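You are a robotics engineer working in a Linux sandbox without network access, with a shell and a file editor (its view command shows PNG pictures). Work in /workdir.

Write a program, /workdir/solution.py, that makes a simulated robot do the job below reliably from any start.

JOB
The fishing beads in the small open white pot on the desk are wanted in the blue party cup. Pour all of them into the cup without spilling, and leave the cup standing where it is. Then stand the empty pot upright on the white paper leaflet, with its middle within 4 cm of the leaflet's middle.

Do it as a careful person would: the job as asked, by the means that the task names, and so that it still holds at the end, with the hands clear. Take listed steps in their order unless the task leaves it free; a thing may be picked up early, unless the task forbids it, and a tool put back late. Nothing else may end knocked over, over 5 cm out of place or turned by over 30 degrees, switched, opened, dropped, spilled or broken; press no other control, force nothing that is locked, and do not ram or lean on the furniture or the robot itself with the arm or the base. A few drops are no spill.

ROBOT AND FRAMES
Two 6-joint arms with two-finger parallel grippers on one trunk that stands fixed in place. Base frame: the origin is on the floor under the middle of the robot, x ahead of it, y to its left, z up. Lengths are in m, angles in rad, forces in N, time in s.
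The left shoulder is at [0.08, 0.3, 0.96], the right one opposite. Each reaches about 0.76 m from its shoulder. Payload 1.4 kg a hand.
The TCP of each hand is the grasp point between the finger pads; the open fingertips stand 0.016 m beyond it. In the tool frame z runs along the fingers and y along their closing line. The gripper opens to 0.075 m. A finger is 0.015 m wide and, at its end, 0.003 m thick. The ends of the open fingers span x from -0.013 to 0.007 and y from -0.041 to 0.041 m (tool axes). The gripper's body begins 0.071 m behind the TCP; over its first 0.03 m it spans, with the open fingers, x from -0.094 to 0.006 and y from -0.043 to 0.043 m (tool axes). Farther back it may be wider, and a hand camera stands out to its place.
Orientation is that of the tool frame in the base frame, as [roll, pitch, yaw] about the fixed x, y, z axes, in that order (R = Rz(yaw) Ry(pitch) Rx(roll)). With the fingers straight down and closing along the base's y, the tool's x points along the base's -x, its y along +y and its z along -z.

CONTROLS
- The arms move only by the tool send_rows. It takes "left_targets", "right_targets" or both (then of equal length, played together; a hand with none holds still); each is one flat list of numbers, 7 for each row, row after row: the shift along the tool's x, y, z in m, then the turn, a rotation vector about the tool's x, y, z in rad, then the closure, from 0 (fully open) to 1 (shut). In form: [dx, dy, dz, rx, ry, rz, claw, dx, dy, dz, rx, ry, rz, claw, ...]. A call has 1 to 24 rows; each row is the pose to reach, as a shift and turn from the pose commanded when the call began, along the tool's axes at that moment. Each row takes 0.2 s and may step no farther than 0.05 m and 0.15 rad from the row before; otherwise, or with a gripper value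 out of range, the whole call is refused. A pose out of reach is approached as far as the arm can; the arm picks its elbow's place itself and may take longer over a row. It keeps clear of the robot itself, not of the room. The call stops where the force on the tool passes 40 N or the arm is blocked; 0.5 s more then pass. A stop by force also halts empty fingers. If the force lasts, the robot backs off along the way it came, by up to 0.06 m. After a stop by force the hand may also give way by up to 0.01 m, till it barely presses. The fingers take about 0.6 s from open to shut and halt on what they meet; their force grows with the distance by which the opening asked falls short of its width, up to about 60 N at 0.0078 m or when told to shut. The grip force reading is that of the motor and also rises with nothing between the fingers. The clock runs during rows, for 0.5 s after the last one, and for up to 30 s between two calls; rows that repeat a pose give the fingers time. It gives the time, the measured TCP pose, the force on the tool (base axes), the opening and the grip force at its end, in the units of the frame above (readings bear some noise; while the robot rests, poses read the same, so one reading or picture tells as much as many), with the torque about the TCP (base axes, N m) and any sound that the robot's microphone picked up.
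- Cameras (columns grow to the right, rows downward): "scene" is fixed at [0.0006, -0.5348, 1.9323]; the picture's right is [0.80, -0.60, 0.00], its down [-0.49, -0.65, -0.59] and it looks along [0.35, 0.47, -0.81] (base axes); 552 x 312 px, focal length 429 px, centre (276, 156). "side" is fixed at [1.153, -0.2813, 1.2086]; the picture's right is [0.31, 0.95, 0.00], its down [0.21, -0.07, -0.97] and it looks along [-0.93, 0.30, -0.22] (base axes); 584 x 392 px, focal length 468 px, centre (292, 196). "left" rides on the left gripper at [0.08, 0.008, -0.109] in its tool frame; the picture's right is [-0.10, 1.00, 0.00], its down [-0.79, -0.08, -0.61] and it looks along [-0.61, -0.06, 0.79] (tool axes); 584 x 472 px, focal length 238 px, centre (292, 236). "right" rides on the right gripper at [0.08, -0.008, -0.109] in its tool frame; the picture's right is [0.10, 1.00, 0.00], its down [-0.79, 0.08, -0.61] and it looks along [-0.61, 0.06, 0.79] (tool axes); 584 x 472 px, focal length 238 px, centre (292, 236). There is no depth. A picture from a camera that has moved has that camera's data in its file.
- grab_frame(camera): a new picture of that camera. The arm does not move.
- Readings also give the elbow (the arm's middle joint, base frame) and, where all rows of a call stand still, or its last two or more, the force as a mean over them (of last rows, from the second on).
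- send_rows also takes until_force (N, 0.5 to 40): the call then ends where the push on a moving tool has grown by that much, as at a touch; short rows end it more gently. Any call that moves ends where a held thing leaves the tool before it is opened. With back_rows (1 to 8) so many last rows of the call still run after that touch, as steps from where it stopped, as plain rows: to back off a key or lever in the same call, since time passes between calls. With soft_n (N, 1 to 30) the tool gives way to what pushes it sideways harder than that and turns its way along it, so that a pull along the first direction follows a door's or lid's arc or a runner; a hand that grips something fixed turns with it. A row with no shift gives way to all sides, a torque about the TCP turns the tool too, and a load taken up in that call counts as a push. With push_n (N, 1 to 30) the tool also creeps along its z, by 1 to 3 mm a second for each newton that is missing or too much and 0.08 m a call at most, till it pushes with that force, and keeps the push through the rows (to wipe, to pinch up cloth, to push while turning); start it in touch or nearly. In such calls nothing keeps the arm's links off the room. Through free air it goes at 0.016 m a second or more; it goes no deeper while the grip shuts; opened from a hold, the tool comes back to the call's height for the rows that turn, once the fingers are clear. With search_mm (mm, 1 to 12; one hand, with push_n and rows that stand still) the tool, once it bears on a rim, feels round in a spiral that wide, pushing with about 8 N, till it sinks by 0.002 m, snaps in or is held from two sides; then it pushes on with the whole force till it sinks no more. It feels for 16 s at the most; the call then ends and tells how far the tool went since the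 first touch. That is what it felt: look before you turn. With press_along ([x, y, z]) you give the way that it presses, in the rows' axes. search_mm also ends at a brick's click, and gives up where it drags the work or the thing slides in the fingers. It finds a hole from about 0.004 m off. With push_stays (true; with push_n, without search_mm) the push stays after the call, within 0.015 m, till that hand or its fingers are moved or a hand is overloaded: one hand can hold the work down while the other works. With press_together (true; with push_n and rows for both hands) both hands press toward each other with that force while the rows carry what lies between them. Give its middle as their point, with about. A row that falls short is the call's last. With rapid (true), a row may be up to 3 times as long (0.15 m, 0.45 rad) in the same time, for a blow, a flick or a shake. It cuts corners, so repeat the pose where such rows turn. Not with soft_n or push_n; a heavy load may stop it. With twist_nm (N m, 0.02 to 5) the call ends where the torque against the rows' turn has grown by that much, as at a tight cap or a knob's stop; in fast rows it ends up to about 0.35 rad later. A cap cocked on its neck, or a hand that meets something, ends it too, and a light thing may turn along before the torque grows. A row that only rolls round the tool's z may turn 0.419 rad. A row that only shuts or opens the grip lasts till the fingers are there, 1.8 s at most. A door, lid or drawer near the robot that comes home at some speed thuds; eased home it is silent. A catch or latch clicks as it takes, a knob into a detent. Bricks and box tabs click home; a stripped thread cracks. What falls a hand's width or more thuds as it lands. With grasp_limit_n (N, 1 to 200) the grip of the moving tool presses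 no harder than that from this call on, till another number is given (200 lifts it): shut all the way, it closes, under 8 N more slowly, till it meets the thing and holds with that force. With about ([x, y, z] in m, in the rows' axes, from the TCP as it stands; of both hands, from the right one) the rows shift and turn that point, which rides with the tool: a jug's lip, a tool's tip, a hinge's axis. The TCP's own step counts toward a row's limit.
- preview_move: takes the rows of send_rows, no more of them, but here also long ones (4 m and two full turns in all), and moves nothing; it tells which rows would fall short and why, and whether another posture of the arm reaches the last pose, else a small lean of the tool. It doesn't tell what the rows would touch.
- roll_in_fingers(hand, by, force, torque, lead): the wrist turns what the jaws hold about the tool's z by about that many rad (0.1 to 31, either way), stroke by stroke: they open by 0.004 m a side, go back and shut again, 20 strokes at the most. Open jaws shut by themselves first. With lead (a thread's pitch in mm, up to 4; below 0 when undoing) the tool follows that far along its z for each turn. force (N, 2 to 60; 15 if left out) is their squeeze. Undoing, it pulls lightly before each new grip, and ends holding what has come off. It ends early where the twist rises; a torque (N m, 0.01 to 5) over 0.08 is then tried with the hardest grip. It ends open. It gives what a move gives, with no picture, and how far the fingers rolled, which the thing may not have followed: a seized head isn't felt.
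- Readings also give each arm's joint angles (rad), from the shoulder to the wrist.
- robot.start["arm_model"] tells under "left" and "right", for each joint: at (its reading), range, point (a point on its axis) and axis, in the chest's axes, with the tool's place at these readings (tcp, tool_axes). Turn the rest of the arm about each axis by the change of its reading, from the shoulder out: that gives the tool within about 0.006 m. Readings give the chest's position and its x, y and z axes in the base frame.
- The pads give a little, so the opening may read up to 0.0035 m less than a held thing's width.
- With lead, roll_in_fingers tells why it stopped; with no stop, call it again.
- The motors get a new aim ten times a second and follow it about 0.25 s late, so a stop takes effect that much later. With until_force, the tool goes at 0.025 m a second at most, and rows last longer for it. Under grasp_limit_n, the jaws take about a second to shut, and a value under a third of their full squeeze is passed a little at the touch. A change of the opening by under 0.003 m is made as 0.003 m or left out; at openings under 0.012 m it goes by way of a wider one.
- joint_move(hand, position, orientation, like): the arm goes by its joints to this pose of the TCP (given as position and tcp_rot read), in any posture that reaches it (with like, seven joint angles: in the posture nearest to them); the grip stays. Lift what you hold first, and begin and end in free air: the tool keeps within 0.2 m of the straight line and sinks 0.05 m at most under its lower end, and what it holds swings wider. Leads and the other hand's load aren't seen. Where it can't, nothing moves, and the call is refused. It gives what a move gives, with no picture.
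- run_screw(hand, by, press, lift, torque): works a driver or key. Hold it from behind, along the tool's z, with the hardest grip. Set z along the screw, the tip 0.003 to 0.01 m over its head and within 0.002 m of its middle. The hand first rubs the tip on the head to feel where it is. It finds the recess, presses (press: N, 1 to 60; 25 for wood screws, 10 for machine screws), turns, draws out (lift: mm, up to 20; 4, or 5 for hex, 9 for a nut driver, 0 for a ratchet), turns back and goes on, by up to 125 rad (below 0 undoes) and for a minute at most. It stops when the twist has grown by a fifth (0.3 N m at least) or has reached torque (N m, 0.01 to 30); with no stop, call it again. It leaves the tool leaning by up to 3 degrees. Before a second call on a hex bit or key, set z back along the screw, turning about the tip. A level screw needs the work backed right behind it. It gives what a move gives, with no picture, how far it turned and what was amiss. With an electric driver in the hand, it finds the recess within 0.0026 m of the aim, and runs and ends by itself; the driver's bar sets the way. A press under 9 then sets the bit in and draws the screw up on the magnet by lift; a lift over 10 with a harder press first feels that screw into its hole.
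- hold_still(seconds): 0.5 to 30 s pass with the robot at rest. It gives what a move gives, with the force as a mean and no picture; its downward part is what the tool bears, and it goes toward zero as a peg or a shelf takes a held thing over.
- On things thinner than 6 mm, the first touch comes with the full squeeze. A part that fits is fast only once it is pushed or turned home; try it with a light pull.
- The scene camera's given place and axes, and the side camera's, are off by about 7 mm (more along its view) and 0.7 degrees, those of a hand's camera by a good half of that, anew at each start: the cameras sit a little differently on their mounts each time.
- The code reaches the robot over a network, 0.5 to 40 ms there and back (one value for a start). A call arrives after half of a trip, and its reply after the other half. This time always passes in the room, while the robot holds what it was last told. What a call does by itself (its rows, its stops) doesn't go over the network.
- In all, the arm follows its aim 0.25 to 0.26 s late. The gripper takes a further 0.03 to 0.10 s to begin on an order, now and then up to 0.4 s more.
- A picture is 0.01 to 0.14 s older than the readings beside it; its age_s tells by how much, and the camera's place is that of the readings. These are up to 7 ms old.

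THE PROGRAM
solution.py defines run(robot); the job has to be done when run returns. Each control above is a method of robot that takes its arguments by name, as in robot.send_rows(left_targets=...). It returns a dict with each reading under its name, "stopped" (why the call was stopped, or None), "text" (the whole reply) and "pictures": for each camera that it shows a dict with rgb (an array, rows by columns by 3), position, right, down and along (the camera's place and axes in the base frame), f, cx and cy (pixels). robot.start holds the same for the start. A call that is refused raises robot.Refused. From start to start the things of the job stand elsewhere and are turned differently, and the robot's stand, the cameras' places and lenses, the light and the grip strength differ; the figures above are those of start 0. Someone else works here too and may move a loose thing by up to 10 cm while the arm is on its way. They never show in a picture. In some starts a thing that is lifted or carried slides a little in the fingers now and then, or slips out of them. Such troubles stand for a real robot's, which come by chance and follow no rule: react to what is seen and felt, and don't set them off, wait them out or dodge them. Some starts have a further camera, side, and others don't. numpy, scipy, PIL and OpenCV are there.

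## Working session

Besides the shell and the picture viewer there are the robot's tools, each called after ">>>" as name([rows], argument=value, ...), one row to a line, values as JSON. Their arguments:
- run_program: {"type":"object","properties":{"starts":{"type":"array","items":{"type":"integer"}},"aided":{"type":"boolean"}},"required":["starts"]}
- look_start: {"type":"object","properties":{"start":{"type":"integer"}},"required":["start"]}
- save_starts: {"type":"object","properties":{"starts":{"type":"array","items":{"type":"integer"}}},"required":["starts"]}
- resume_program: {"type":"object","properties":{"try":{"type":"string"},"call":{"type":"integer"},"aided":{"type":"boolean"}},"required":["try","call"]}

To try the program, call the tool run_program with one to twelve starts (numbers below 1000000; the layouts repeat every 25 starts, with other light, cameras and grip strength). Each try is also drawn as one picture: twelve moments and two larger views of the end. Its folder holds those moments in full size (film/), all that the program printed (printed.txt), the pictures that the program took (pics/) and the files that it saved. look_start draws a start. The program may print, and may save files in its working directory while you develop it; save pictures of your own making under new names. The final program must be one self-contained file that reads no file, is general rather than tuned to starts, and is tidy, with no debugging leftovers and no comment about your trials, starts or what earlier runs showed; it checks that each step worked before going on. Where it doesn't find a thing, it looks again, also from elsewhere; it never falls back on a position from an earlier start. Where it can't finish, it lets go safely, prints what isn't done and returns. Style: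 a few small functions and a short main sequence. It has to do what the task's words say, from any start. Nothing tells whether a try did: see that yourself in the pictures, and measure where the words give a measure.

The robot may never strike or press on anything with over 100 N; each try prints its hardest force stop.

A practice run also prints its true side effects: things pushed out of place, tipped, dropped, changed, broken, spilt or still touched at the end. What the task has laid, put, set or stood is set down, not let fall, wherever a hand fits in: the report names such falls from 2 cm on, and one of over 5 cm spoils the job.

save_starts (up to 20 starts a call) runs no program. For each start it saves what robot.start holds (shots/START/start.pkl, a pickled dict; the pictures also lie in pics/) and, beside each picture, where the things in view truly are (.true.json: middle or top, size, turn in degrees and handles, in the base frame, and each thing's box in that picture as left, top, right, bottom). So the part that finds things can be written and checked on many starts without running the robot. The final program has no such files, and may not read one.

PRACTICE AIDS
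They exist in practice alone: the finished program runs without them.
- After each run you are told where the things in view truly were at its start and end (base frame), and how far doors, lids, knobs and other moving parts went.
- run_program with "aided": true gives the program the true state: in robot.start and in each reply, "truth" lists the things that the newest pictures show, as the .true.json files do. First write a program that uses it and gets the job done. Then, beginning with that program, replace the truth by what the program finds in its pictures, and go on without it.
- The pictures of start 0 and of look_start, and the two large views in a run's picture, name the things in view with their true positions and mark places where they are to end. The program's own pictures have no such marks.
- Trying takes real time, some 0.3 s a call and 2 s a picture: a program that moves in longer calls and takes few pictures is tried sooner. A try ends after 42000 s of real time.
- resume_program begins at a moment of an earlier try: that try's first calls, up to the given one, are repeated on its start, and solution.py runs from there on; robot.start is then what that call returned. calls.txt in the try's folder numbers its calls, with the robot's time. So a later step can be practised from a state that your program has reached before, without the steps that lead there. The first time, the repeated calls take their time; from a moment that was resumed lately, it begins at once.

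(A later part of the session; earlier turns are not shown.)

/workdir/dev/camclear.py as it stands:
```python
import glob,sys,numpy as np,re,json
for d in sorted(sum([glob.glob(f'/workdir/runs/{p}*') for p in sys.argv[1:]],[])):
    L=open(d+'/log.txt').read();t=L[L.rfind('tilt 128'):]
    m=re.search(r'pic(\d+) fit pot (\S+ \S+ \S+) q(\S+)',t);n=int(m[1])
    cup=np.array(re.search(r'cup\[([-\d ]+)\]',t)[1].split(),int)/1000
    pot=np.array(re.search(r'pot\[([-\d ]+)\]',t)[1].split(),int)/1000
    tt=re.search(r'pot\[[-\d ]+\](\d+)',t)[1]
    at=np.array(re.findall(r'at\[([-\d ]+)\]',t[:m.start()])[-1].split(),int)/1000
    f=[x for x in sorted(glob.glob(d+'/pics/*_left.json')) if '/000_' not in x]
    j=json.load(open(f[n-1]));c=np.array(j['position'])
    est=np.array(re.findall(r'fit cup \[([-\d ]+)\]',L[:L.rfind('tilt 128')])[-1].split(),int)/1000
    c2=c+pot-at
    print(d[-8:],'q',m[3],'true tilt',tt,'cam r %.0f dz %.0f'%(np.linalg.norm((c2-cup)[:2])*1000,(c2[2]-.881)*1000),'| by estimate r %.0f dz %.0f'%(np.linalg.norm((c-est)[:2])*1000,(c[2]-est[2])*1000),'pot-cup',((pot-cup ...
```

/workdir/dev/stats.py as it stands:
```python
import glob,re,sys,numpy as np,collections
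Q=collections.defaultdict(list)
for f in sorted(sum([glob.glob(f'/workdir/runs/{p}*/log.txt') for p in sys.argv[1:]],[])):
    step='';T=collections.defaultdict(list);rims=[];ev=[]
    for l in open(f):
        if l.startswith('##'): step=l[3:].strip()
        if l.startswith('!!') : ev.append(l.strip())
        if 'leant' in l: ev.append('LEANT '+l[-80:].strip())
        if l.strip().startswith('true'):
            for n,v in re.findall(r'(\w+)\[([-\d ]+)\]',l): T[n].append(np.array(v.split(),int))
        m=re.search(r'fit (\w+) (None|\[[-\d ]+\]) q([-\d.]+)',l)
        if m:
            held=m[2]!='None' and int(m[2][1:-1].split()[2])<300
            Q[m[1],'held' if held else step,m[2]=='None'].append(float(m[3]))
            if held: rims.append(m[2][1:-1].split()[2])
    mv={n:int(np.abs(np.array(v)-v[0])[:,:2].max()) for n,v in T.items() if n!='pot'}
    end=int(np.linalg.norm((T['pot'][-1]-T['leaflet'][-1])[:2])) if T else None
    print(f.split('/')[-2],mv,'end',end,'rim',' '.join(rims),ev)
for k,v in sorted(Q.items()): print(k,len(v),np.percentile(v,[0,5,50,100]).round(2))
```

>>> run_program(starts=[139,121,111,112,115,116,122,123], aided=true)

```text
start 139: the program ran to its end; ended at 94 s after 74 calls; force stops 0; side effects: none; picture: runs/011_start139/film.png
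truly, at the start (base frame, m): bead pot middle [0.455, -0.05, 0.79], turned -169.0 degrees; blue party cup middle [0.629, -0.021, 0.822], turned -45.0 degrees; reel leaflet middle [0.541, 0.081, 0.761], turned -45.0 degrees; humidity dial middle [0.359, 0.433, 0.798], turned to 0.0 degrees (shut 0.0, open 180.0); tan stone middle [0.639, -0.152, 0.778], turned -25.0 degrees; silver swivel middle [0.67, 0.14, 0.813], turned -66.0 degrees; control key middle [0.684, -0.182, 0.783], slid to -0.0 (shut 0.0, open 0.003); silver swivel middle [0.688, 0.154, 0.813], turned -65.0 degrees; alt key middle [0.709, -0.207, 0.783], slid to -0.0 (shut 0.0, open 0.003); silver swivel middle [0.706, 0.171, 0.812], turned -42.0 degrees; left shift key middle [0.701, -0.168, 0.783], slid to -0.0 (shut 0.0, open 0.003); clear swivel box lid middle [0.704, 0.146, 0.827], turned to -0.0 degrees (shut 0.0, open 110.0); clear swivel box middle [0.707, 0.149, 0.816], turned -51.0 degrees; black reel case lid middle [0.703, 0.134, 0.805], turned to -0.0 degrees (shut 0.0, open 110.0); z key middle [0.723, -0.19, 0.783], slid to -0.0 (shut 0.0, open 0.003); gold swivel middle [0.693, 0.111, 0.813], turned -46.0 degrees
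truly, at the end (base frame, m): bead pot middle [0.558, 0.097, 0.791], turned -160.0 degrees; blue party cup middle [0.629, -0.021, 0.822], turned -45.0 degrees; reel leaflet middle [0.541, 0.081, 0.761], turned -45.0 degrees; silver swivel middle [0.67, 0.14, 0.813], turned -66.0 degrees; silver swivel middle [0.688, 0.154, 0.813], turned -65.0 degrees; humidity dial middle [0.359, 0.433, 0.798], turned to 0.0 degrees (shut 0.0, open 180.0); clear swivel box lid middle [0.704, 0.146, 0.827], turned to -0.0 degrees (shut 0.0, open 110.0); silver swivel middle [0.706, 0.171, 0.812], turned -42.0 degrees; silver swivel middle [0.719, 0.184, 0.812], turned -49.0 degrees; clear swivel box middle [0.707, 0.149, 0.816], turned -51.0 degrees; gold swivel middle [0.693, 0.111, 0.813], turned -46.0 degrees; black reel case lid middle [0.703, 0.134, 0.805], turned to -0.0 degrees (shut 0.0, open 110.0); tan stone middle [0.639, -0.152, 0.778], turned -25.0 degrees; gold swivel middle [0.713, 0.127, 0.813], turned -50.0 degrees; gold swivel middle [0.728, 0.142, 0.813], turned -54.0 degrees; black reel case middle [0.705, 0.137, 0.781], turned -41.0 degrees
truly, parts that move: humidity dial turns from 0 (shut) to 180 (open) degrees: 0 at the start, 0 to 0 on the way, 0 at the end; control key slides from 0 (shut) to 3 (open) mm: -0 at the start, -0 to -0 on the way, -0 at the end; alt key slides from 0 (shut) to 3 (open) mm: -0 at the start, -0 to -0 on the way, -0 at the end; left shift key slides from 0 (shut) to 3 (open) mm: -0 at the start, -0 to -0 on the way, -0 at the end; clear swivel box lid turns from 0 (shut) to 110 (open) degrees: -0 at the start, -0 to -0 on the way, -0 at the end; black reel case lid turns from 0 (shut) to 110 (open) degrees: -0 at the start, -0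 to -0 on the way, -0 at the end; z key slides from 0 (shut) to 3 (open) mm: -0 at the start, -0 to -0 on the way, -0 at the end; caps key slides from 0 (shut) to 3 (open) mm: -0 at the start, -0 to -0 on the way, -0 at the end
Done.

start 121: the program ran to its end; ended at 94 s after 70 calls; force stops 0; side effects: none; picture: runs/011_start121/film.png
truly, at the start (base frame, m): bead pot middle [0.422, -0.006, 0.79], turned 11.0 degrees; blue party cup middle [0.547, -0.026, 0.822], turned -138.0 degrees; reel leaflet middle [0.506, 0.117, 0.761], turned -45.0 degrees; humidity dial middle [0.324, 0.468, 0.798], turned to 0.0 degrees (shut 0.0, open 180.0); clear swivel box lid middle [0.669, 0.182, 0.827], turned to -0.0 degrees (shut 0.0, open 110.0); clear swivel box middle [0.672, 0.184, 0.816], turned -51.0 degrees; black reel case lid middle [0.668, 0.17, 0.805], turned to -0.0 degrees (shut 0.0, open 110.0); black reel case middle [0.67, 0.172, 0.781], turned -41.0 degrees; alt key middle [0.674, -0.172, 0.783], slid to -0.0 (shut 0.0, open 0.003); z key middle [0.687, -0.154, 0.783], slid to -0.0 (shut 0.0, open 0.003); x key middle [0.701, -0.168, 0.783], slid to -0.0 (shut 0.0, open 0.003); caps key middle [0.677, -0.116, 0.783], slid to -0.0 (shut 0.0, open 0.003); c key middle [0.715, -0.182, 0.783], slid to -0.0 (shut 0.0, open 0.003); space key middle [0.732, -0.23, 0.783], slid to -0.0 (shut 0.0, open 0.003); v key middle [0.729, -0.196, 0.783], slid to -0.0 (shut 0.0, open 0.003); tab key middle [0.689, -0.1, 0.783], slid to -0.0 (shut 0.0, open 0.003)
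truly, at the end (base frame, m): bead pot middle [0.518, 0.12, 0.791], turned 18.0 degrees; blue party cup middle [0.547, -0.026, 0.822], turned -138.0 degrees; reel leaflet middle [0.506, 0.117, 0.761], turned -45.0 degrees; silver swivel middle [0.635, 0.175, 0.813], turned -66.0 degrees; silver swivel middle [0.653, 0.19, 0.813], turned -65.0 degrees; clear swivel box lid middle [0.669, 0.182, 0.827], turned to -0.0 degrees (shut 0.0, open 110.0); silver swivel middle [0.67, 0.206, 0.812], turned -42.0 degrees; clear swivel box middle [0.672, 0.184, 0.816], turned -51.0 degrees; gold swivel middle [0.658, 0.146, 0.813], turned -46.0 degrees; silver swivel middle [0.684, 0.219, 0.812], turned -49.0 degrees; black reel case lid middle [0.668, 0.17, 0.805], turned to -0.0 degrees (shut 0.0, open 110.0); gold swivel middle [0.678, 0.162, 0.813], turned -50.0 degrees; gold swivel middle [0.693, 0.177, 0.813], turned -54.0 degrees; black reel case middle [0.67, 0.172, 0.781], turned -41.0 degrees; gold swivel middle [0.711, 0.189, 0.812], turned -57.0 degrees; humidity dial middle [0.324, 0.468, 0.798], turned to 0.0 degrees (shut 0.0, open 180.0)
truly, parts that move: humidity dial turns from 0 (shut) to 180 (open) degrees: 0 at the start, 0 to 0 on the way, 0 at the end; clear swivel box lid turns from 0 (shut) to 110 (open) degrees: -0 at the start, -0 to -0 on the way, -0 at the end; black reel case lid turns from 0 (shut) to 110 (open) degrees: -0 at the start, -0 to -0 on the way, -0 at the end; alt key slides from 0 (shut) to 3 (open) mm: -0 at the start, -0 to -0 on the way, -0 at the end; z key slides from 0 (shut) to 3 (open) mm: -0 at the start, -0 to -0 on the way, -0 at the end; x key slides from 0 (shut) to 3 (open) mm: -0 at the start, -0 to -0 on the way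, -0 at the end; caps key slides from 0 (shut) to 3 (open) mm: -0 at the start, -0 to -0 on the way, -0 at the end; c key slides from 0 (shut) to 3 (open) mm: -0 at the start, -0 to -0 on the way, -0 at the end
Done.

start 111: the program ran to its end; ended at 94 s after 68 calls; force stops 0; side effects: none; picture: runs/011_start111/film.png
truly, at the start (base frame, m): bead pot middle [0.397, -0.002, 0.79], turned -17.0 degrees; blue party cup middle [0.593, -0.062, 0.822], turned -48.0 degrees; reel leaflet middle [0.541, 0.081, 0.761], turned -45.0 degrees; humidity dial middle [0.359, 0.433, 0.798], turned to 0.0 degrees (shut 0.0, open 180.0); tan stone middle [0.639, -0.152, 0.778], turned -25.0 degrees; silver swivel middle [0.67, 0.14, 0.813], turned -66.0 degrees; control key middle [0.684, -0.182, 0.783], slid to -0.0 (shut 0.0, open 0.003); silver swivel middle [0.688, 0.154, 0.813], turned -65.0 degrees; silver swivel middle [0.706, 0.171, 0.812], turned -42.0 degrees; alt key middle [0.709, -0.207, 0.783], slid to -0.0 (shut 0.0, open 0.003); clear swivel box lid middle [0.704, 0.146, 0.827], turned to -0.0 degrees (shut 0.0, open 110.0); left shift key middle [0.701, -0.168, 0.783], slid to -0.0 (shut 0.0, open 0.003); clear swivel box middle [0.707, 0.149, 0.816], turned -51.0 degrees; black reel case lid middle [0.703, 0.134, 0.805], turned to -0.0 degrees (shut 0.0, open 110.0); gold swivel middle [0.693, 0.111, 0.813], turned -46.0 degrees; z key middle [0.723, -0.19, 0.783], slid to -0.0 (shut 0.0, open 0.003)
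truly, at the end (base frame, m): bead pot middle [0.554, 0.084, 0.791], turned 13.0 degrees; blue party cup middle [0.593, -0.062, 0.822], turned -48.0 degrees; reel leaflet middle [0.541, 0.081, 0.761], turned -45.0 degrees; silver swivel middle [0.67, 0.14, 0.813], turned -66.0 degrees; silver swivel middle [0.688, 0.154, 0.813], turned -65.0 degrees; humidity dial middle [0.359, 0.433, 0.798], turned to 0.0 degrees (shut 0.0, open 180.0); clear swivel box lid middle [0.704, 0.146, 0.827], turned to -0.0 degrees (shut 0.0, open 110.0); silver swivel middle [0.706, 0.171, 0.812], turned -42.0 degrees; silver swivel middle [0.719, 0.184, 0.812], turned -49.0 degrees; clear swivel box middle [0.707, 0.149, 0.816], turned -51.0 degrees; gold swivel middle [0.693, 0.111, 0.813], turned -46.0 degrees; black reel case lid middle [0.703, 0.134, 0.805], turned to -0.0 degrees (shut 0.0, open 110.0); gold swivel middle [0.713, 0.127, 0.813], turned -50.0 degrees; tan stone middle [0.639, -0.152, 0.778], turned -25.0 degrees; gold swivel middle [0.728, 0.142, 0.813], turned -54.0 degrees; black reel case middle [0.705, 0.137, 0.781], turned -41.0 degrees
truly, parts that move: humidity dial turns from 0 (shut) to 180 (open) degrees: 0 at the start, 0 to 0 on the way, 0 at the end; control key slides from 0 (shut) to 3 (open) mm: -0 at the start, -0 to -0 on the way, -0 at the end; alt key slides from 0 (shut) to 3 (open) mm: -0 at the start, -0 to -0 on the way, -0 at the end; clear swivel box lid turns from 0 (shut) to 110 (open) degrees: -0 at the start, -0 to -0 on the way, -0 at the end; left shift key slides from 0 (shut) to 3 (open) mm: -0 at the start, -0 to -0 on the way, -0 at the end; black reel case lid turns from 0 (shut) to 110 (open) degrees: -0 at the start, -0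 to -0 on the way, -0 at the end; z key slides from 0 (shut) to 3 (open) mm: -0 at the start, -0 to -0 on the way, -0 at the end; caps key slides from 0 (shut) to 3 (open) mm: -0 at the start, -0 to -0 on the way, -0 at the end
Done.

start 112: the program ran to its end; ended at 91 s after 69 calls; force stops 0; side effects: none; picture: runs/011_start112/film.png
truly, at the start (base frame, m): bead pot middle [0.491, -0.003, 0.79], turned -95.0 degrees; blue party cup middle [0.684, 0.003, 0.822], turned 144.0 degrees; reel leaflet middle [0.576, 0.117, 0.761], turned -45.0 degrees; humidity dial middle [0.395, 0.468, 0.798], turned to 0.0 degrees (shut 0.0, open 180.0); silver swivel middle [0.706, 0.175, 0.813], turned -66.0 degrees; tan stone middle [0.674, -0.117, 0.778], turned -25.0 degrees; clear swivel box lid middle [0.74, 0.182, 0.827], turned to -0.0 degrees (shut 0.0, open 110.0); control key middle [0.72, -0.147, 0.783], slid to -0.0 (shut 0.0, open 0.003); clear swivel box middle [0.743, 0.184, 0.816], turned -51.0 degrees; gold swivel middle [0.728, 0.146, 0.813], turned -46.0 degrees; black reel case lid middle [0.739, 0.17, 0.805], turned to -0.0 degrees (shut 0.0, open 110.0); black reel case middle [0.74, 0.172, 0.781], turned -41.0 degrees; alt key middle [0.745, -0.172, 0.783], slid to -0.0 (shut 0.0, open 0.003); left shift key middle [0.736, -0.132, 0.783], slid to -0.0 (shut 0.0, open 0.003); z key middle [0.758, -0.154, 0.783], slid to -0.0 (shut 0.0, open 0.003); caps key middle [0.748, -0.116, 0.783], slid to -0.0 (shut 0.0, open 0.003)
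truly, at the end (base frame, m): bead pot middle [0.579, 0.109, 0.791], turned -85.0 degrees; blue party cup middle [0.684, 0.003, 0.822], turned 144.0 degrees; reel leaflet middle [0.576, 0.117, 0.761], turned -45.0 degrees; silver swivel middle [0.706, 0.175, 0.813], turned -66.0 degrees; humidity dial middle [0.395, 0.468, 0.798], turned to 0.0 degrees (shut 0.0, open 180.0); silver swivel middle [0.724, 0.19, 0.813], turned -65.0 degrees; clear swivel box lid middle [0.74, 0.182, 0.827], turned to -0.0 degrees (shut 0.0, open 110.0); silver swivel middle [0.741, 0.206, 0.812], turned -42.0 degrees; gold swivel middle [0.728, 0.146, 0.813], turned -46.0 degrees; clear swivel box middle [0.743, 0.184, 0.816], turned -51.0 degrees; black reel case lid middle [0.739, 0.17, 0.805], turned to -0.0 degrees (shut 0.0, open 110.0); silver swivel middle [0.754, 0.219, 0.812], turned -49.0 degrees; gold swivel middle [0.748, 0.162, 0.813], turned -50.0 degrees; gold swivel middle [0.763, 0.177, 0.813], turned -54.0 degrees; black reel case middle [0.74, 0.172, 0.781], turned -41.0 degrees; gold swivel middle [0.782, 0.189, 0.812], turned -57.0 degrees
truly, parts that move: humidity dial turns from 0 (shut) to 180 (open) degrees: 0 at the start, 0 to 0 on the way, 0 at the end; clear swivel box lid turns from 0 (shut) to 110 (open) degrees: -0 at the start, -0 to -0 on the way, -0 at the end; control key slides from 0 (shut) to 3 (open) mm: -0 at the start, -0 to -0 on the way, -0 at the end; black reel case lid turns from 0 (shut) to 110 (open) degrees: -0 at the start, -0 to -0 on the way, -0 at the end; alt key slides from 0 (shut) to 3 (open) mm: -0 at the start, -0 to -0 on the way, -0 at the end; left shift key slides from 0 (shut) to 3 (open) mm: -0 at the start, -0 to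 -0 on the way, -0 at the end; z key slides from 0 (shut) to 3 (open) mm: -0 at the start, -0 to -0 on the way, -0 at the end; caps key slides from 0 (shut) to 3 (open) mm: -0 at the start, -0 to -0 on the way, -0 at the end
Done.

start 115: the program ran to its end; ended at 92 s after 68 calls; force stops 0; side effects: none; picture: runs/011_start115/film.png
truly, at the start (base frame, m): bead pot middle [0.412, -0.023, 0.79], turned 153.0 degrees; blue party cup middle [0.629, -0.021, 0.822], turned -45.0 degrees; reel leaflet middle [0.541, 0.081, 0.761], turned -45.0 degrees; humidity dial middle [0.359, 0.433, 0.798], turned to 0.0 degrees (shut 0.0, open 180.0); tan stone middle [0.639, -0.152, 0.778], turned -25.0 degrees; control key middle [0.684, -0.182, 0.783], slid to -0.0 (shut 0.0, open 0.003); silver swivel middle [0.67, 0.14, 0.813], turned -66.0 degrees; silver swivel middle [0.688, 0.154, 0.813], turned -65.0 degrees; alt key middle [0.709, -0.207, 0.783], slid to -0.0 (shut 0.0, open 0.003); left shift key middle [0.701, -0.168, 0.783], slid to -0.0 (shut 0.0, open 0.003); clear swivel box lid middle [0.704, 0.146, 0.827], turned to -0.0 degrees (shut 0.0, open 110.0); clear swivel box middle [0.707, 0.149, 0.816], turned -51.0 degrees; z key middle [0.723, -0.19, 0.783], slid to -0.0 (shut 0.0, open 0.003); black reel case lid middle [0.703, 0.134, 0.805], turned to -0.0 degrees (shut 0.0, open 110.0); caps key middle [0.713, -0.151, 0.783], slid to -0.0 (shut 0.0, open 0.003); dehumidifier power button middle [0.19, 0.588, 0.796], slid to -0.0 (shut 0.0, open 0.003)
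truly, at the end (base frame, m): bead pot middle [0.529, 0.077, 0.791], turned 163.0 degrees; blue party cup middle [0.629, -0.021, 0.822], turned -45.0 degrees; reel leaflet middle [0.541, 0.081, 0.761], turned -45.0 degrees; humidity dial middle [0.359, 0.433, 0.798], turned to 0.0 degrees (shut 0.0, open 180.0); silver swivel middle [0.67, 0.14, 0.813], turned -66.0 degrees; silver swivel middle [0.688, 0.154, 0.813], turned -65.0 degrees; clear swivel box lid middle [0.704, 0.146, 0.827], turned to -0.0 degrees (shut 0.0, open 110.0); silver swivel middle [0.706, 0.171, 0.812], turned -42.0 degrees; silver swivel middle [0.719, 0.184, 0.812], turned -49.0 degrees; clear swivel box middle [0.707, 0.149, 0.816], turned -51.0 degrees; gold swivel middle [0.693, 0.111, 0.813], turned -46.0 degrees; black reel case lid middle [0.703, 0.134, 0.805], turned to -0.0 degrees (shut 0.0, open 110.0); gold swivel middle [0.713, 0.127, 0.813], turned -50.0 degrees; gold swivel middle [0.728, 0.142, 0.813], turned -54.0 degrees; control key middle [0.684, -0.182, 0.783], slid to -0.0 (shut 0.0, open 0.003); black reel case middle [0.705, 0.137, 0.781], turned -41.0 degrees
truly, parts that move: humidity dial turns from 0 (shut) to 180 (open) degrees: 0 at the start, 0 to 0 on the way, 0 at the end; control key slides from 0 (shut) to 3 (open) mm: -0 at the start, -0 to -0 on the way, -0 at the end; alt key slides from 0 (shut) to 3 (open) mm: -0 at the start, -0 to -0 on the way, -0 at the end; left shift key slides from 0 (shut) to 3 (open) mm: -0 at the start, -0 to -0 on the way, -0 at the end; clear swivel box lid turns from 0 (shut) to 110 (open) degrees: -0 at the start, -0 to -0 on the way, -0 at the end; z key slides from 0 (shut) to 3 (open) mm: -0 at the start, -0 to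 -0 on the way, -0 at the end; black reel case lid turns from 0 (shut) to 110 (open) degrees: -0 at the start, -0 to -0 on the way, -0 at the end; caps key slides from 0 (shut) to 3 (open) mm: -0 at the start, -0 to -0 on the way, -0 at the end
Done.

start 116: the program ran to its end; ended at 100 s after 71 calls; force stops 0; side effects: none; picture: runs/011_start116/film.png
truly, at the start (base frame, m): bead pot middle [0.402, -0.004, 0.79], turned -112.0 degrees; blue party cup middle [0.641, -0.031, 0.822], turned -46.0 degrees; reel leaflet middle [0.541, 0.081, 0.761], turned -45.0 degrees; humidity dial middle [0.359, 0.433, 0.798], turned to 0.0 degrees (shut 0.0, open 180.0); tan stone middle [0.639, -0.152, 0.778], turned -25.0 degrees; control key middle [0.684, -0.182, 0.783], slid to -0.0 (shut 0.0, open 0.003); silver swivel middle [0.67, 0.14, 0.813], turned -66.0 degrees; alt key middle [0.709, -0.207, 0.783], slid to -0.0 (shut 0.0, open 0.003); left shift key middle [0.701, -0.168, 0.783], slid to -0.0 (shut 0.0, open 0.003); clear swivel box lid middle [0.704, 0.146, 0.827], turned to -0.0 degrees (shut 0.0, open 110.0); clear swivel box middle [0.707, 0.149, 0.816], turned -51.0 degrees; z key middle [0.723, -0.19, 0.783], slid to -0.0 (shut 0.0, open 0.003); black reel case lid middle [0.703, 0.134, 0.805], turned to -0.0 degrees (shut 0.0, open 110.0); gold swivel middle [0.693, 0.111, 0.813], turned -46.0 degrees; x key middle [0.736, -0.203, 0.783], slid to -0.0 (shut 0.0, open 0.003); dehumidifier power button middle [0.19, 0.588, 0.796], slid to -0.0 (shut 0.0, open 0.003)
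truly, at the end (base frame, m): bead pot middle [0.558, 0.071, 0.791], turned -91.0 degrees; blue party cup middle [0.641, -0.031, 0.822], turned -46.0 degrees; reel leaflet middle [0.541, 0.081, 0.761], turned -45.0 degrees; silver swivel middle [0.672, 0.139, 0.813], turned -65.0 degrees; silver swivel middle [0.69, 0.153, 0.813], turned -64.0 degrees; humidity dial middle [0.359, 0.433, 0.798], turned to 0.0 degrees (shut 0.0, open 180.0); clear swivel box lid middle [0.707, 0.145, 0.827], turned to -0.0 degrees (shut 0.0, open 110.0); silver swivel middle [0.707, 0.17, 0.812], turned -41.0 degrees; silver swivel middle [0.721, 0.183, 0.812], turned -48.0 degrees; clear swivel box middle [0.71, 0.148, 0.816], turned -50.0 degrees; gold swivel middle [0.696, 0.11, 0.813], turned -45.0 degrees; black reel case lid middle [0.707, 0.133, 0.805], turned to -0.0 degrees (shut 0.0, open 110.0); tan stone middle [0.639, -0.152, 0.778], turned -25.0 degrees; gold swivel middle [0.715, 0.126, 0.813], turned -49.0 degrees; gold swivel middle [0.73, 0.141, 0.813], turned -53.0 degrees; black reel case middle [0.709, 0.135, 0.781], turned -40.0 degrees
truly, parts that move: humidity dial turns from 0 (shut) to 180 (open) degrees: 0 at the start, 0 to 0 on the way, 0 at the end; control key slides from 0 (shut) to 3 (open) mm: -0 at the start, -0 to -0 on the way, -0 at the end; alt key slides from 0 (shut) to 3 (open) mm: -0 at the start, -0 to -0 on the way, -0 at the end; left shift key slides from 0 (shut) to 3 (open) mm: -0 at the start, -0 to -0 on the way, -0 at the end; clear swivel box lid turns from 0 (shut) to 110 (open) degrees: -0 at the start, -0 to -0 on the way, -0 at the end; z key slides from 0 (shut) to 3 (open) mm: -0 at the start, -0 to -0 on the way, -0 at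 the end; black reel case lid turns from 0 (shut) to 110 (open) degrees: -0 at the start, -0 to -0 on the way, -0 at the end; x key slides from 0 (shut) to 3 (open) mm: -0 at the start, -0 to -0 on the way, -0 at the end
Done.

start 122: the program ran to its end; ended at 194 s after 157 calls; force stops 0; side effects: none; picture: runs/011_start122/film.png
truly, at the start (base frame, m): bead pot middle [0.427, -0.038, 0.79], turned 109.0 degrees; blue party cup middle [0.665, -0.057, 0.822], turned -45.0 degrees; reel leaflet middle [0.576, 0.046, 0.761], turned -45.0 degrees; humidity dial middle [0.395, 0.397, 0.798], turned to 0.0 degrees (shut 0.0, open 180.0); tan stone middle [0.674, -0.188, 0.778], turned -25.0 degrees; control key middle [0.72, -0.218, 0.783], slid to -0.0 (shut 0.0, open 0.003); alt key middle [0.745, -0.243, 0.783], slid to -0.0 (shut 0.0, open 0.003); left shift key middle [0.736, -0.203, 0.783], slid to -0.0 (shut 0.0, open 0.003); silver swivel middle [0.706, 0.105, 0.813], turned -66.0 degrees; z key middle [0.758, -0.225, 0.783], slid to -0.0 (shut 0.0, open 0.003); caps key middle [0.748, -0.187, 0.783], slid to -0.0 (shut 0.0, open 0.003); x key middle [0.772, -0.239, 0.783], slid to -0.0 (shut 0.0, open 0.003); a key middle [0.768, -0.206, 0.783], slid to -0.0 (shut 0.0, open 0.003); silver swivel middle [0.754, 0.149, 0.812], turned -49.0 degrees; clear swivel box lid middle [0.74, 0.111, 0.827], turned to -0.0 degrees (shut 0.0, open 110.0); tab key middle [0.76, -0.17, 0.783], slid to -0.0 (shut 0.0, open 0.003)
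truly, at the end (base frame, m): bead pot middle [0.572, 0.054, 0.791], turned 124.0 degrees; blue party cup middle [0.665, -0.057, 0.822], turned -45.0 degrees; reel leaflet middle [0.576, 0.046, 0.761], turned -45.0 degrees; humidity dial middle [0.395, 0.397, 0.798], turned to 0.0 degrees (shut 0.0, open 180.0); silver swivel middle [0.706, 0.105, 0.813], turned -66.0 degrees; tan stone middle [0.674, -0.188, 0.778], turned -25.0 degrees; silver swivel middle [0.724, 0.119, 0.813], turned -65.0 degrees; silver swivel middle [0.741, 0.136, 0.812], turned -42.0 degrees; clear swivel box lid middle [0.74, 0.111, 0.827], turned to -0.0 degrees (shut 0.0, open 110.0); silver swivel middle [0.754, 0.149, 0.812], turned -49.0 degrees; clear swivel box middle [0.743, 0.113, 0.816], turned -51.0 degrees; gold swivel middle [0.728, 0.076, 0.813], turned -46.0 degrees; control key middle [0.72, -0.218, 0.783], slid to -0.0 (shut 0.0, open 0.003); black reel case lid middle [0.739, 0.099, 0.805], turned to -0.0 degrees (shut 0.0, open 110.0); gold swivel middle [0.748, 0.091, 0.813], turned -50.0 degrees; gold swivel middle [0.763, 0.106, 0.813], turned -54.0 degrees
truly, parts that move: humidity dial turns from 0 (shut) to 180 (open) degrees: 0 at the start, 0 to 0 on the way, 0 at the end; control key slides from 0 (shut) to 3 (open) mm: -0 at the start, -0 to -0 on the way, -0 at the end; alt key slides from 0 (shut) to 3 (open) mm: -0 at the start, -0 to -0 on the way, -0 at the end; left shift key slides from 0 (shut) to 3 (open) mm: -0 at the start, -0 to -0 on the way, -0 at the end; z key slides from 0 (shut) to 3 (open) mm: -0 at the start, -0 to -0 on the way, -0 at the end; caps key slides from 0 (shut) to 3 (open) mm: -0 at the start, -0 to -0 on the way, -0 at the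 end; x key slides from 0 (shut) to 3 (open) mm: -0 at the start, -0 to -0 on the way, -0 at the end; a key slides from 0 (shut) to 3 (open) mm: -0 at the start, -0 to -0 on the way, -0 at the end
Starting over: the pot has slid in the fingers
Starting over: the pot has slid in the fingers
Starting over: stopped in row 5 (left hand): the held thing left the tool; the commanded pose is now the measured one
Done.

start 123: the program ran to its end; ended at 92 s after 69 calls; force stops 0; side effects: none; picture: runs/011_start123/film.png
truly, at the start (base frame, m): bead pot middle [0.429, -0.025, 0.79], turned 155.0 degrees; blue party cup middle [0.588, -0.069, 0.822], turned 139.0 degrees; reel leaflet middle [0.541, 0.081, 0.761], turned -45.0 degrees; humidity dial middle [0.359, 0.433, 0.798], turned to 0.0 degrees (shut 0.0, open 180.0); tan stone middle [0.639, -0.152, 0.778], turned -25.0 degrees; control key middle [0.684, -0.182, 0.783], slid to -0.0 (shut 0.0, open 0.003); silver swivel middle [0.67, 0.14, 0.813], turned -66.0 degrees; alt key middle [0.709, -0.207, 0.783], slid to -0.0 (shut 0.0, open 0.003); left shift key middle [0.701, -0.168, 0.783], slid to -0.0 (shut 0.0, open 0.003); clear swivel box lid middle [0.704, 0.146, 0.827], turned to -0.0 degrees (shut 0.0, open 110.0); clear swivel box middle [0.707, 0.149, 0.816], turned -51.0 degrees; z key middle [0.723, -0.19, 0.783], slid to -0.0 (shut 0.0, open 0.003); black reel case lid middle [0.703, 0.134, 0.805], turned to -0.0 degrees (shut 0.0, open 110.0); caps key middle [0.713, -0.151, 0.783], slid to -0.0 (shut 0.0, open 0.003); x key middle [0.736, -0.203, 0.783], slid to -0.0 (shut 0.0, open 0.003); black reel case middle [0.705, 0.137, 0.781], turned -41.0 degrees
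truly, at the end (base frame, m): bead pot middle [0.53, 0.077, 0.791], turned 170.0 degrees; blue party cup middle [0.588, -0.069, 0.822], turned 139.0 degrees; reel leaflet middle [0.541, 0.081, 0.761], turned -45.0 degrees; humidity dial middle [0.359, 0.433, 0.798], turned to 0.0 degrees (shut 0.0, open 180.0); silver swivel middle [0.67, 0.14, 0.813], turned -66.0 degrees; silver swivel middle [0.688, 0.154, 0.813], turned -65.0 degrees; clear swivel box lid middle [0.704, 0.146, 0.827], turned to -0.0 degrees (shut 0.0, open 110.0); silver swivel middle [0.706, 0.171, 0.812], turned -42.0 degrees; silver swivel middle [0.719, 0.184, 0.812], turned -49.0 degrees; clear swivel box middle [0.707, 0.149, 0.816], turned -51.0 degrees; tan stone middle [0.639, -0.152, 0.778], turned -25.0 degrees; gold swivel middle [0.693, 0.111, 0.813], turned -46.0 degrees; black reel case lid middle [0.703, 0.134, 0.805], turned to -0.0 degrees (shut 0.0, open 110.0); gold swivel middle [0.713, 0.127, 0.813], turned -50.0 degrees; gold swivel middle [0.728, 0.142, 0.813], turned -54.0 degrees; black reel case middle [0.705, 0.137, 0.781], turned -41.0 degrees
truly, parts that move: humidity dial turns from 0 (shut) to 180 (open) degrees: 0 at the start, 0 to 0 on the way, 0 at the end; control key slides from 0 (shut) to 3 (open) mm: -0 at the start, -0 to -0 on the way, -0 at the end; alt key slides from 0 (shut) to 3 (open) mm: -0 at the start, -0 to -0 on the way, -0 at the end; left shift key slides from 0 (shut) to 3 (open) mm: -0 at the start, -0 to -0 on the way, -0 at the end; clear swivel box lid turns from 0 (shut) to 110 (open) degrees: -0 at the start, -0 to -0 on the way, -0 at the end; z key slides from 0 (shut) to 3 (open) mm: -0 at the start, -0 to -0 on the way, -0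 at the end; black reel case lid turns from 0 (shut) to 110 (open) degrees: -0 at the start, -0 to -0 on the way, -0 at the end; caps key slides from 0 (shut) to 3 (open) mm: -0 at the start, -0 to -0 on the way, -0 at the end
Done.
```

```bash
cd /workdir; python3 dev/stats.py 011 | cut -c1-600; python3 dev/camclear.py 011; echo; sed -n '/## stand_on/,$p' runs/011_start116/log.txt | cut -c1-170; grep -n -B6 -A6 '!! ' runs/011_start122/log.txt | cut -c1-150
```

```text
011_start111 {'cup': 0, 'leaflet': 0} end 13 rim 25 25 25 26 26 25 26 26 25 21 []
011_start112 {'cup': 0, 'leaflet': 0} end 8 rim 28 29 28 28 28 28 28 28 28 29 []
011_start115 {'cup': 0, 'leaflet': 0} end 12 rim 27 28 27 28 27 27 27 26 26 27 []
011_start116 {'cup': 0, 'leaflet': 0} end 19 rim 31 31 31 31 32 31 31 31 30 31 []
011_start121 {'cup': 0, 'leaflet': 0} end 12 rim 27 28 27 28 28 28 28 28 28 19 []
011_start122 {'cup': 0, 'leaflet': 0} end 8 rim 14 1 -10 27 32 32 32 32 33 32 32 32 32 32 31 ['!! pick_up: the pot has slid in the fingers', '!! pick_up: the pot has slid in the fingers', '!! pick_up: stopped in row 5 (left hand): the held thing left the tool; the commanded pose is now the measured one']
011_start123 {'cup': 0, 'leaflet': 0} end 11 rim 30 30 31 31 31 31 31 31 30 30 []
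011_start139 {'cup': 0, 'leaflet': 0} end 23 rim 31 31 31 31 31 31 31 31 31 31 31 []
('cup', 'pick_up', False) 11 [0.67 0.68 0.71 0.76]
('cup', 'pour', False) 50 [0.31 0.37 0.55 0.82]
('leaflet', 'set_down', False) 8 [0.58 0.6  0.66 0.69]
('leaflet', 'stand_on_leaflet', False) 8 [0.61 0.63 0.7  0.72]
('pot', 'close_in', False) 51 [0.66 0.69 0.77 0.83]
('pot', 'held', False) 86 [0.6  0.7  0.82 0.89]
('pot', 'pick_up', False) 11 [0.61 0.62 0.65 0.7 ]
('pot', 'set_down', False) 8 [0.54 0.55 0.6  0.66]
start111 q 0.60 true tilt 124 cam r 90 dz -10 | by estimate r 100 dz -14 pot-cup [18. -4. 74.] est err [-2. -4. 14.] pot-at [ 14.   5. -10.]
start112 q 0.71 true tilt 126 cam r 94 dz -8 | by estimate r 94 dz -18 pot-cup [14.  3. 76.] est err [0. 3. 6.] pot-at [1. 0. 4.]
start115 q 0.74 true tilt 129 cam r 103 dz -7 | by estimate r 95 dz -17 pot-cup [ 3.  4. 77.] est err [10.  1. -9.] pot-at [-17.   4.  19.]
start116 q 0.72 true tilt 125 cam r 86 dz -10 | by estimate r 95 dz -9 pot-cup [22. -2. 74.] est err [ 5.  1. 13.] pot-at [  6.   2. -14.]
start121 q 0.61 true tilt 122 cam r 89 dz -16 | by estimate r 98 dz -19 pot-cup [18. -9. 66.] est err [ 5. -6. 16.] pot-at [  3.   2. -13.]
start122 q 0.71 true tilt 133 cam r 102 dz -8 | by estimate r 96 dz -10 pot-cup [ 6.  1. 76.] est err [ 6. -7. -1.] pot-at [-12.   8.   3.]
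start123 q 0.69 true tilt 127 cam r 101 dz -6 | by estimate r 94 dz -16 pot-cup [ 9.  3. 77.] est err [ 5.  1. -1.] pot-at [-11.   4.  11.]
start139 q 0.75 true tilt 126 cam r 68 dz 19 | by estimate r 95 dz -8 pot-cup [ 35. -17. 104.] est err [ 11. -22.  59.] pot-at [ 12.   6. -32.]

## stand_on_leaflet
  send16 t72 at[481 250 969] e[1 0 -1] r[0 0 0] tau0 q[-22 51 150 112 87 160] F[-2 -4 -2] o54  
    true pot[480 248 968]1 cup[641 -31 822]0 leaflet[541 81 761]0
    pic17 fit pot [-2 -5 31] q0.83 
    pic17 fit leaflet [550 76 769] q0.72 err[9 -5 8]
## set_down
  send12 t76 at[555 75 984] e[0 2 14] r[-1 -2 0] tau2 q[17 89 82 122 89 186] F[6 -1 1] o54  
  send5 t78 at[554 74 842] e[-1 1 0] r[1 1 0] tau1 q[17 115 86 106 89 169] F[-11 0 0] o54  
  send2 t79 at[556 73 816] e[1 -1 -1] r[0 0 0] tau0 q[17 120 88 98 88 168] F[-12 0 1] o54  
  send2 t81 at[556 72 809] e[0 -1 -2] r[0 0 0] tau0 q[17 121 90 96 87 168] F[0 1 0] o54  
  send2 t82 at[556 72 804] e[0 0 0] r[0 0 0] tau0 q[17 122 90 95 87 169] F[1 0 -1] o54  
  send2 t84 at[556 72 800] e[0 0 1] r[0 0 0] tau1 q[17 122 91 93 87 169] F[7 0 -1] o54  
  send2 t84 at[556 72 798] e[0 1 2] r[0 0 0] tau1 q[17 123 91 93 87 169] F[4 1 0] o54  
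  send2 t86 at[556 71 794] e[1 -1 1] r[0 0 0] tau1 q[17 123 90 92 87 169] F[4 0 -1] o54  
  send2 t88 at[557 69 794] e[1 -2 5] r[-1 0 0] tau2 q[17 125 90 91 85 169] F[3 0 2] o54  
  send2 t89 at[556 69 792] e[-1 0 4] r[0 0 0] tau2 q[17 125 90 90 84 169] F[-3 -1 2] o54  
  send2 t90 at[557 69 792] e[1 0 5] r[0 0 0] tau2 q[17 125 89 91 84 169] F[-3 1 4] o54  
  send3 t91 at[557 69 794] e[0 0 -15] r[0 0 0] tau2 q[17 125 89 91 84 169] F[11 -1 -2] o54  
  send1 t92 at[557 70 794] e[0 0 0] r[0 0 0] tau2 q[17 125 89 91 84 169] F[1 0 0] o75  
  send6 t94 at[555 107 832] e[-5 -3 -10] r[1 2 0] tau1 q[10 120 82 113 86 159] F[7 -1 -3] o75  
  send6 t96 at[556 108 971] e[0 1 1] r[0 -1 0] tau1 q[11 87 90 121 88 182] F[-2 1 -1] o75  
  send11 t98 at[480 250 972] e[-1 -1 3] r[0 0 0] tau1 q[-22 50 149 113 88 161] F[6 2 0] o75  
    true pot[558 71 791]0 cup[641 -31 822]0 leaflet[541 81 761]0
    pic18 fit leaflet [549 79 775] q0.69 err[8 -2 14]
    true pot[558 71 791]0 cup[641 -31 822]0 leaflet[541 81 761]0
    pic19 fit pot [562 71 835] q0.65 err[4 0 14]
27-  send2 t21 at[426 -43 812] e[-2 1 -11] r[1 0 0] tau1 q[47 102 124 84 88 164] F[4 0 -4] o55  
28-    true pot[427 -36 791]1 cup[665 -57 822]0 leaflet[576 46 761]0
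29-    pic8 fit pot [-2 -2 14] q0.72 
30-  send6 t24 at[429 -42 968] e[2 2 -2] r[1 0 0] tau1 q[47 78 105 120 88 174] F[11 -3 0] o53  
31-    true pot[429 -37 947]4 cup[665 -57 822]0 leaflet[576 46 761]0
32-    pic9 fit pot [-2 -2 1] q0.62 
33:!! pick_up: the pot has slid in the fingers
34-## let_go
35-## set_down
36-  send5 t26 at[431 -49 874] e[2 -2 11] r[0 -1 0] tau1 q[48 92 117 97 88 166] F[4 0 0] o53  
37-  send1 t27 at[428 -46 863] e[0 0 0] r[0 0 0] tau0 q[48 94 118 96 88 165] F[3 -1 0] o53  
38-  send2 t28 at[428 -47 838] e[-1 -1 0] r[0 0 0] tau0 q[48 99 121 89 87 165] F[-3 1 2] o53  
39-  send2 t29 at[429 -47 833] e[1 0 1] r[0 0 0] tau0 q[48 100 121 88 87 165] F[-2 0 0] o53  
--
73-    pic16 fit pot [430 -48 812] q0.82 err[1 -5 -8]
74-  send1 t54 at[425 -46 784] e[-1 -1 -1] r[0 0 0] tau0 q[48 109 124 77 87 164] F[-5 3 1] o54  
75-  send2 t55 at[424 -45 807] e[-5 3 -15] r[1 2 0] tau2 q[48 105 120 87 88 164] F[4 -1 -3] o54  
76-  send1 t57 at[432 -50 825] e[3 -1 3] r[0 -1 0] tau1 q[48 102 120 86 87 165] F[9 -3 -3] o54  
77-    true pot[431 -45 791]0 cup[665 -57 822]0 leaflet[576 46 761]0
78-    pic17 fit pot [0 -3 -10] q0.62 
79:!! pick_up: the pot has slid in the fingers
80-## let_go
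81-## set_down
82-  send3 t59 at[432 -47 870] e[-1 2 -3] r[0 1 0] tau1 q[47 96 113 101 88 165] F[-4 2 -2] o53  
83-  send2 t60 at[438 -52 863] e[5 -2 15] r[-1 -2 0] tau2 q[48 96 116 93 88 166] F[-5 1 1] o53  
84-  send1 t60 at[431 -48 846] e[-2 1 -2] r[0 0 0] tau0 q[48 99 117 94 88 165] F[-8 4 1] o53  
85-  send2 t62 at[431 -48 840] e[0 0 -1] r[0 0 0] tau1 q[48 100 117 93 88 166] F[-11 4 2] o53  
--
118-    pic24 fit pot [429 -53 813] q0.82 err[0 -6 -7]
119-  send1 t88 at[431 -55 787] e[-1 -1 2] r[0 1 0] tau1 q[48 111 119 78 87 165] F[10 -2 0] o54  
120-  send2 t90 at[426 -52 812] e[-4 2 -12] r[1 1 0] tau1 q[49 105 118 87 88 165] F[9 -2 -4] o54  
121-    true pot[425 -45 815]1 cup[665 -57 822]0 leaflet[576 46 761]0
122-    pic25 fit pot [-1 -1 27] q0.81 
123-  send6 t93 at[434 -55 921] e[5 -2 -49] r[0 0 -2] tau0 q[48 88 106 111 88 172] F[-7 3 -2] o26 stopped in row 5 (left hand): the held thing left th
124:!! pick_up: stopped in row 5 (left hand): the held thing left the tool; the commanded pose is now the measured one
125-## let_go
126-  send1 t94 at[434 -55 922] e[0 0 1] r[0 0 0] tau0 q[48 88 105 112 88 172] F[-2 1 0] o75  
127-  send6 t96 at[446 -19 963] e[-2 -1 -10] r[1 1 0] tau2 q[41 90 87 137 88 162] F[-3 0 -2] o75  
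128-  send5 t97 at[448 -18 974] e[2 1 4] r[0 -1 -1] tau1 q[40 77 106 120 87 173] F[6 -2 1] o75  
129-## pick_up
130-  send5 t99 at[481 100 970] e[1 0 0] r[0 0 1] tau0 q[14 64 129 114 88 169] F[4 -1 1] o75  
```

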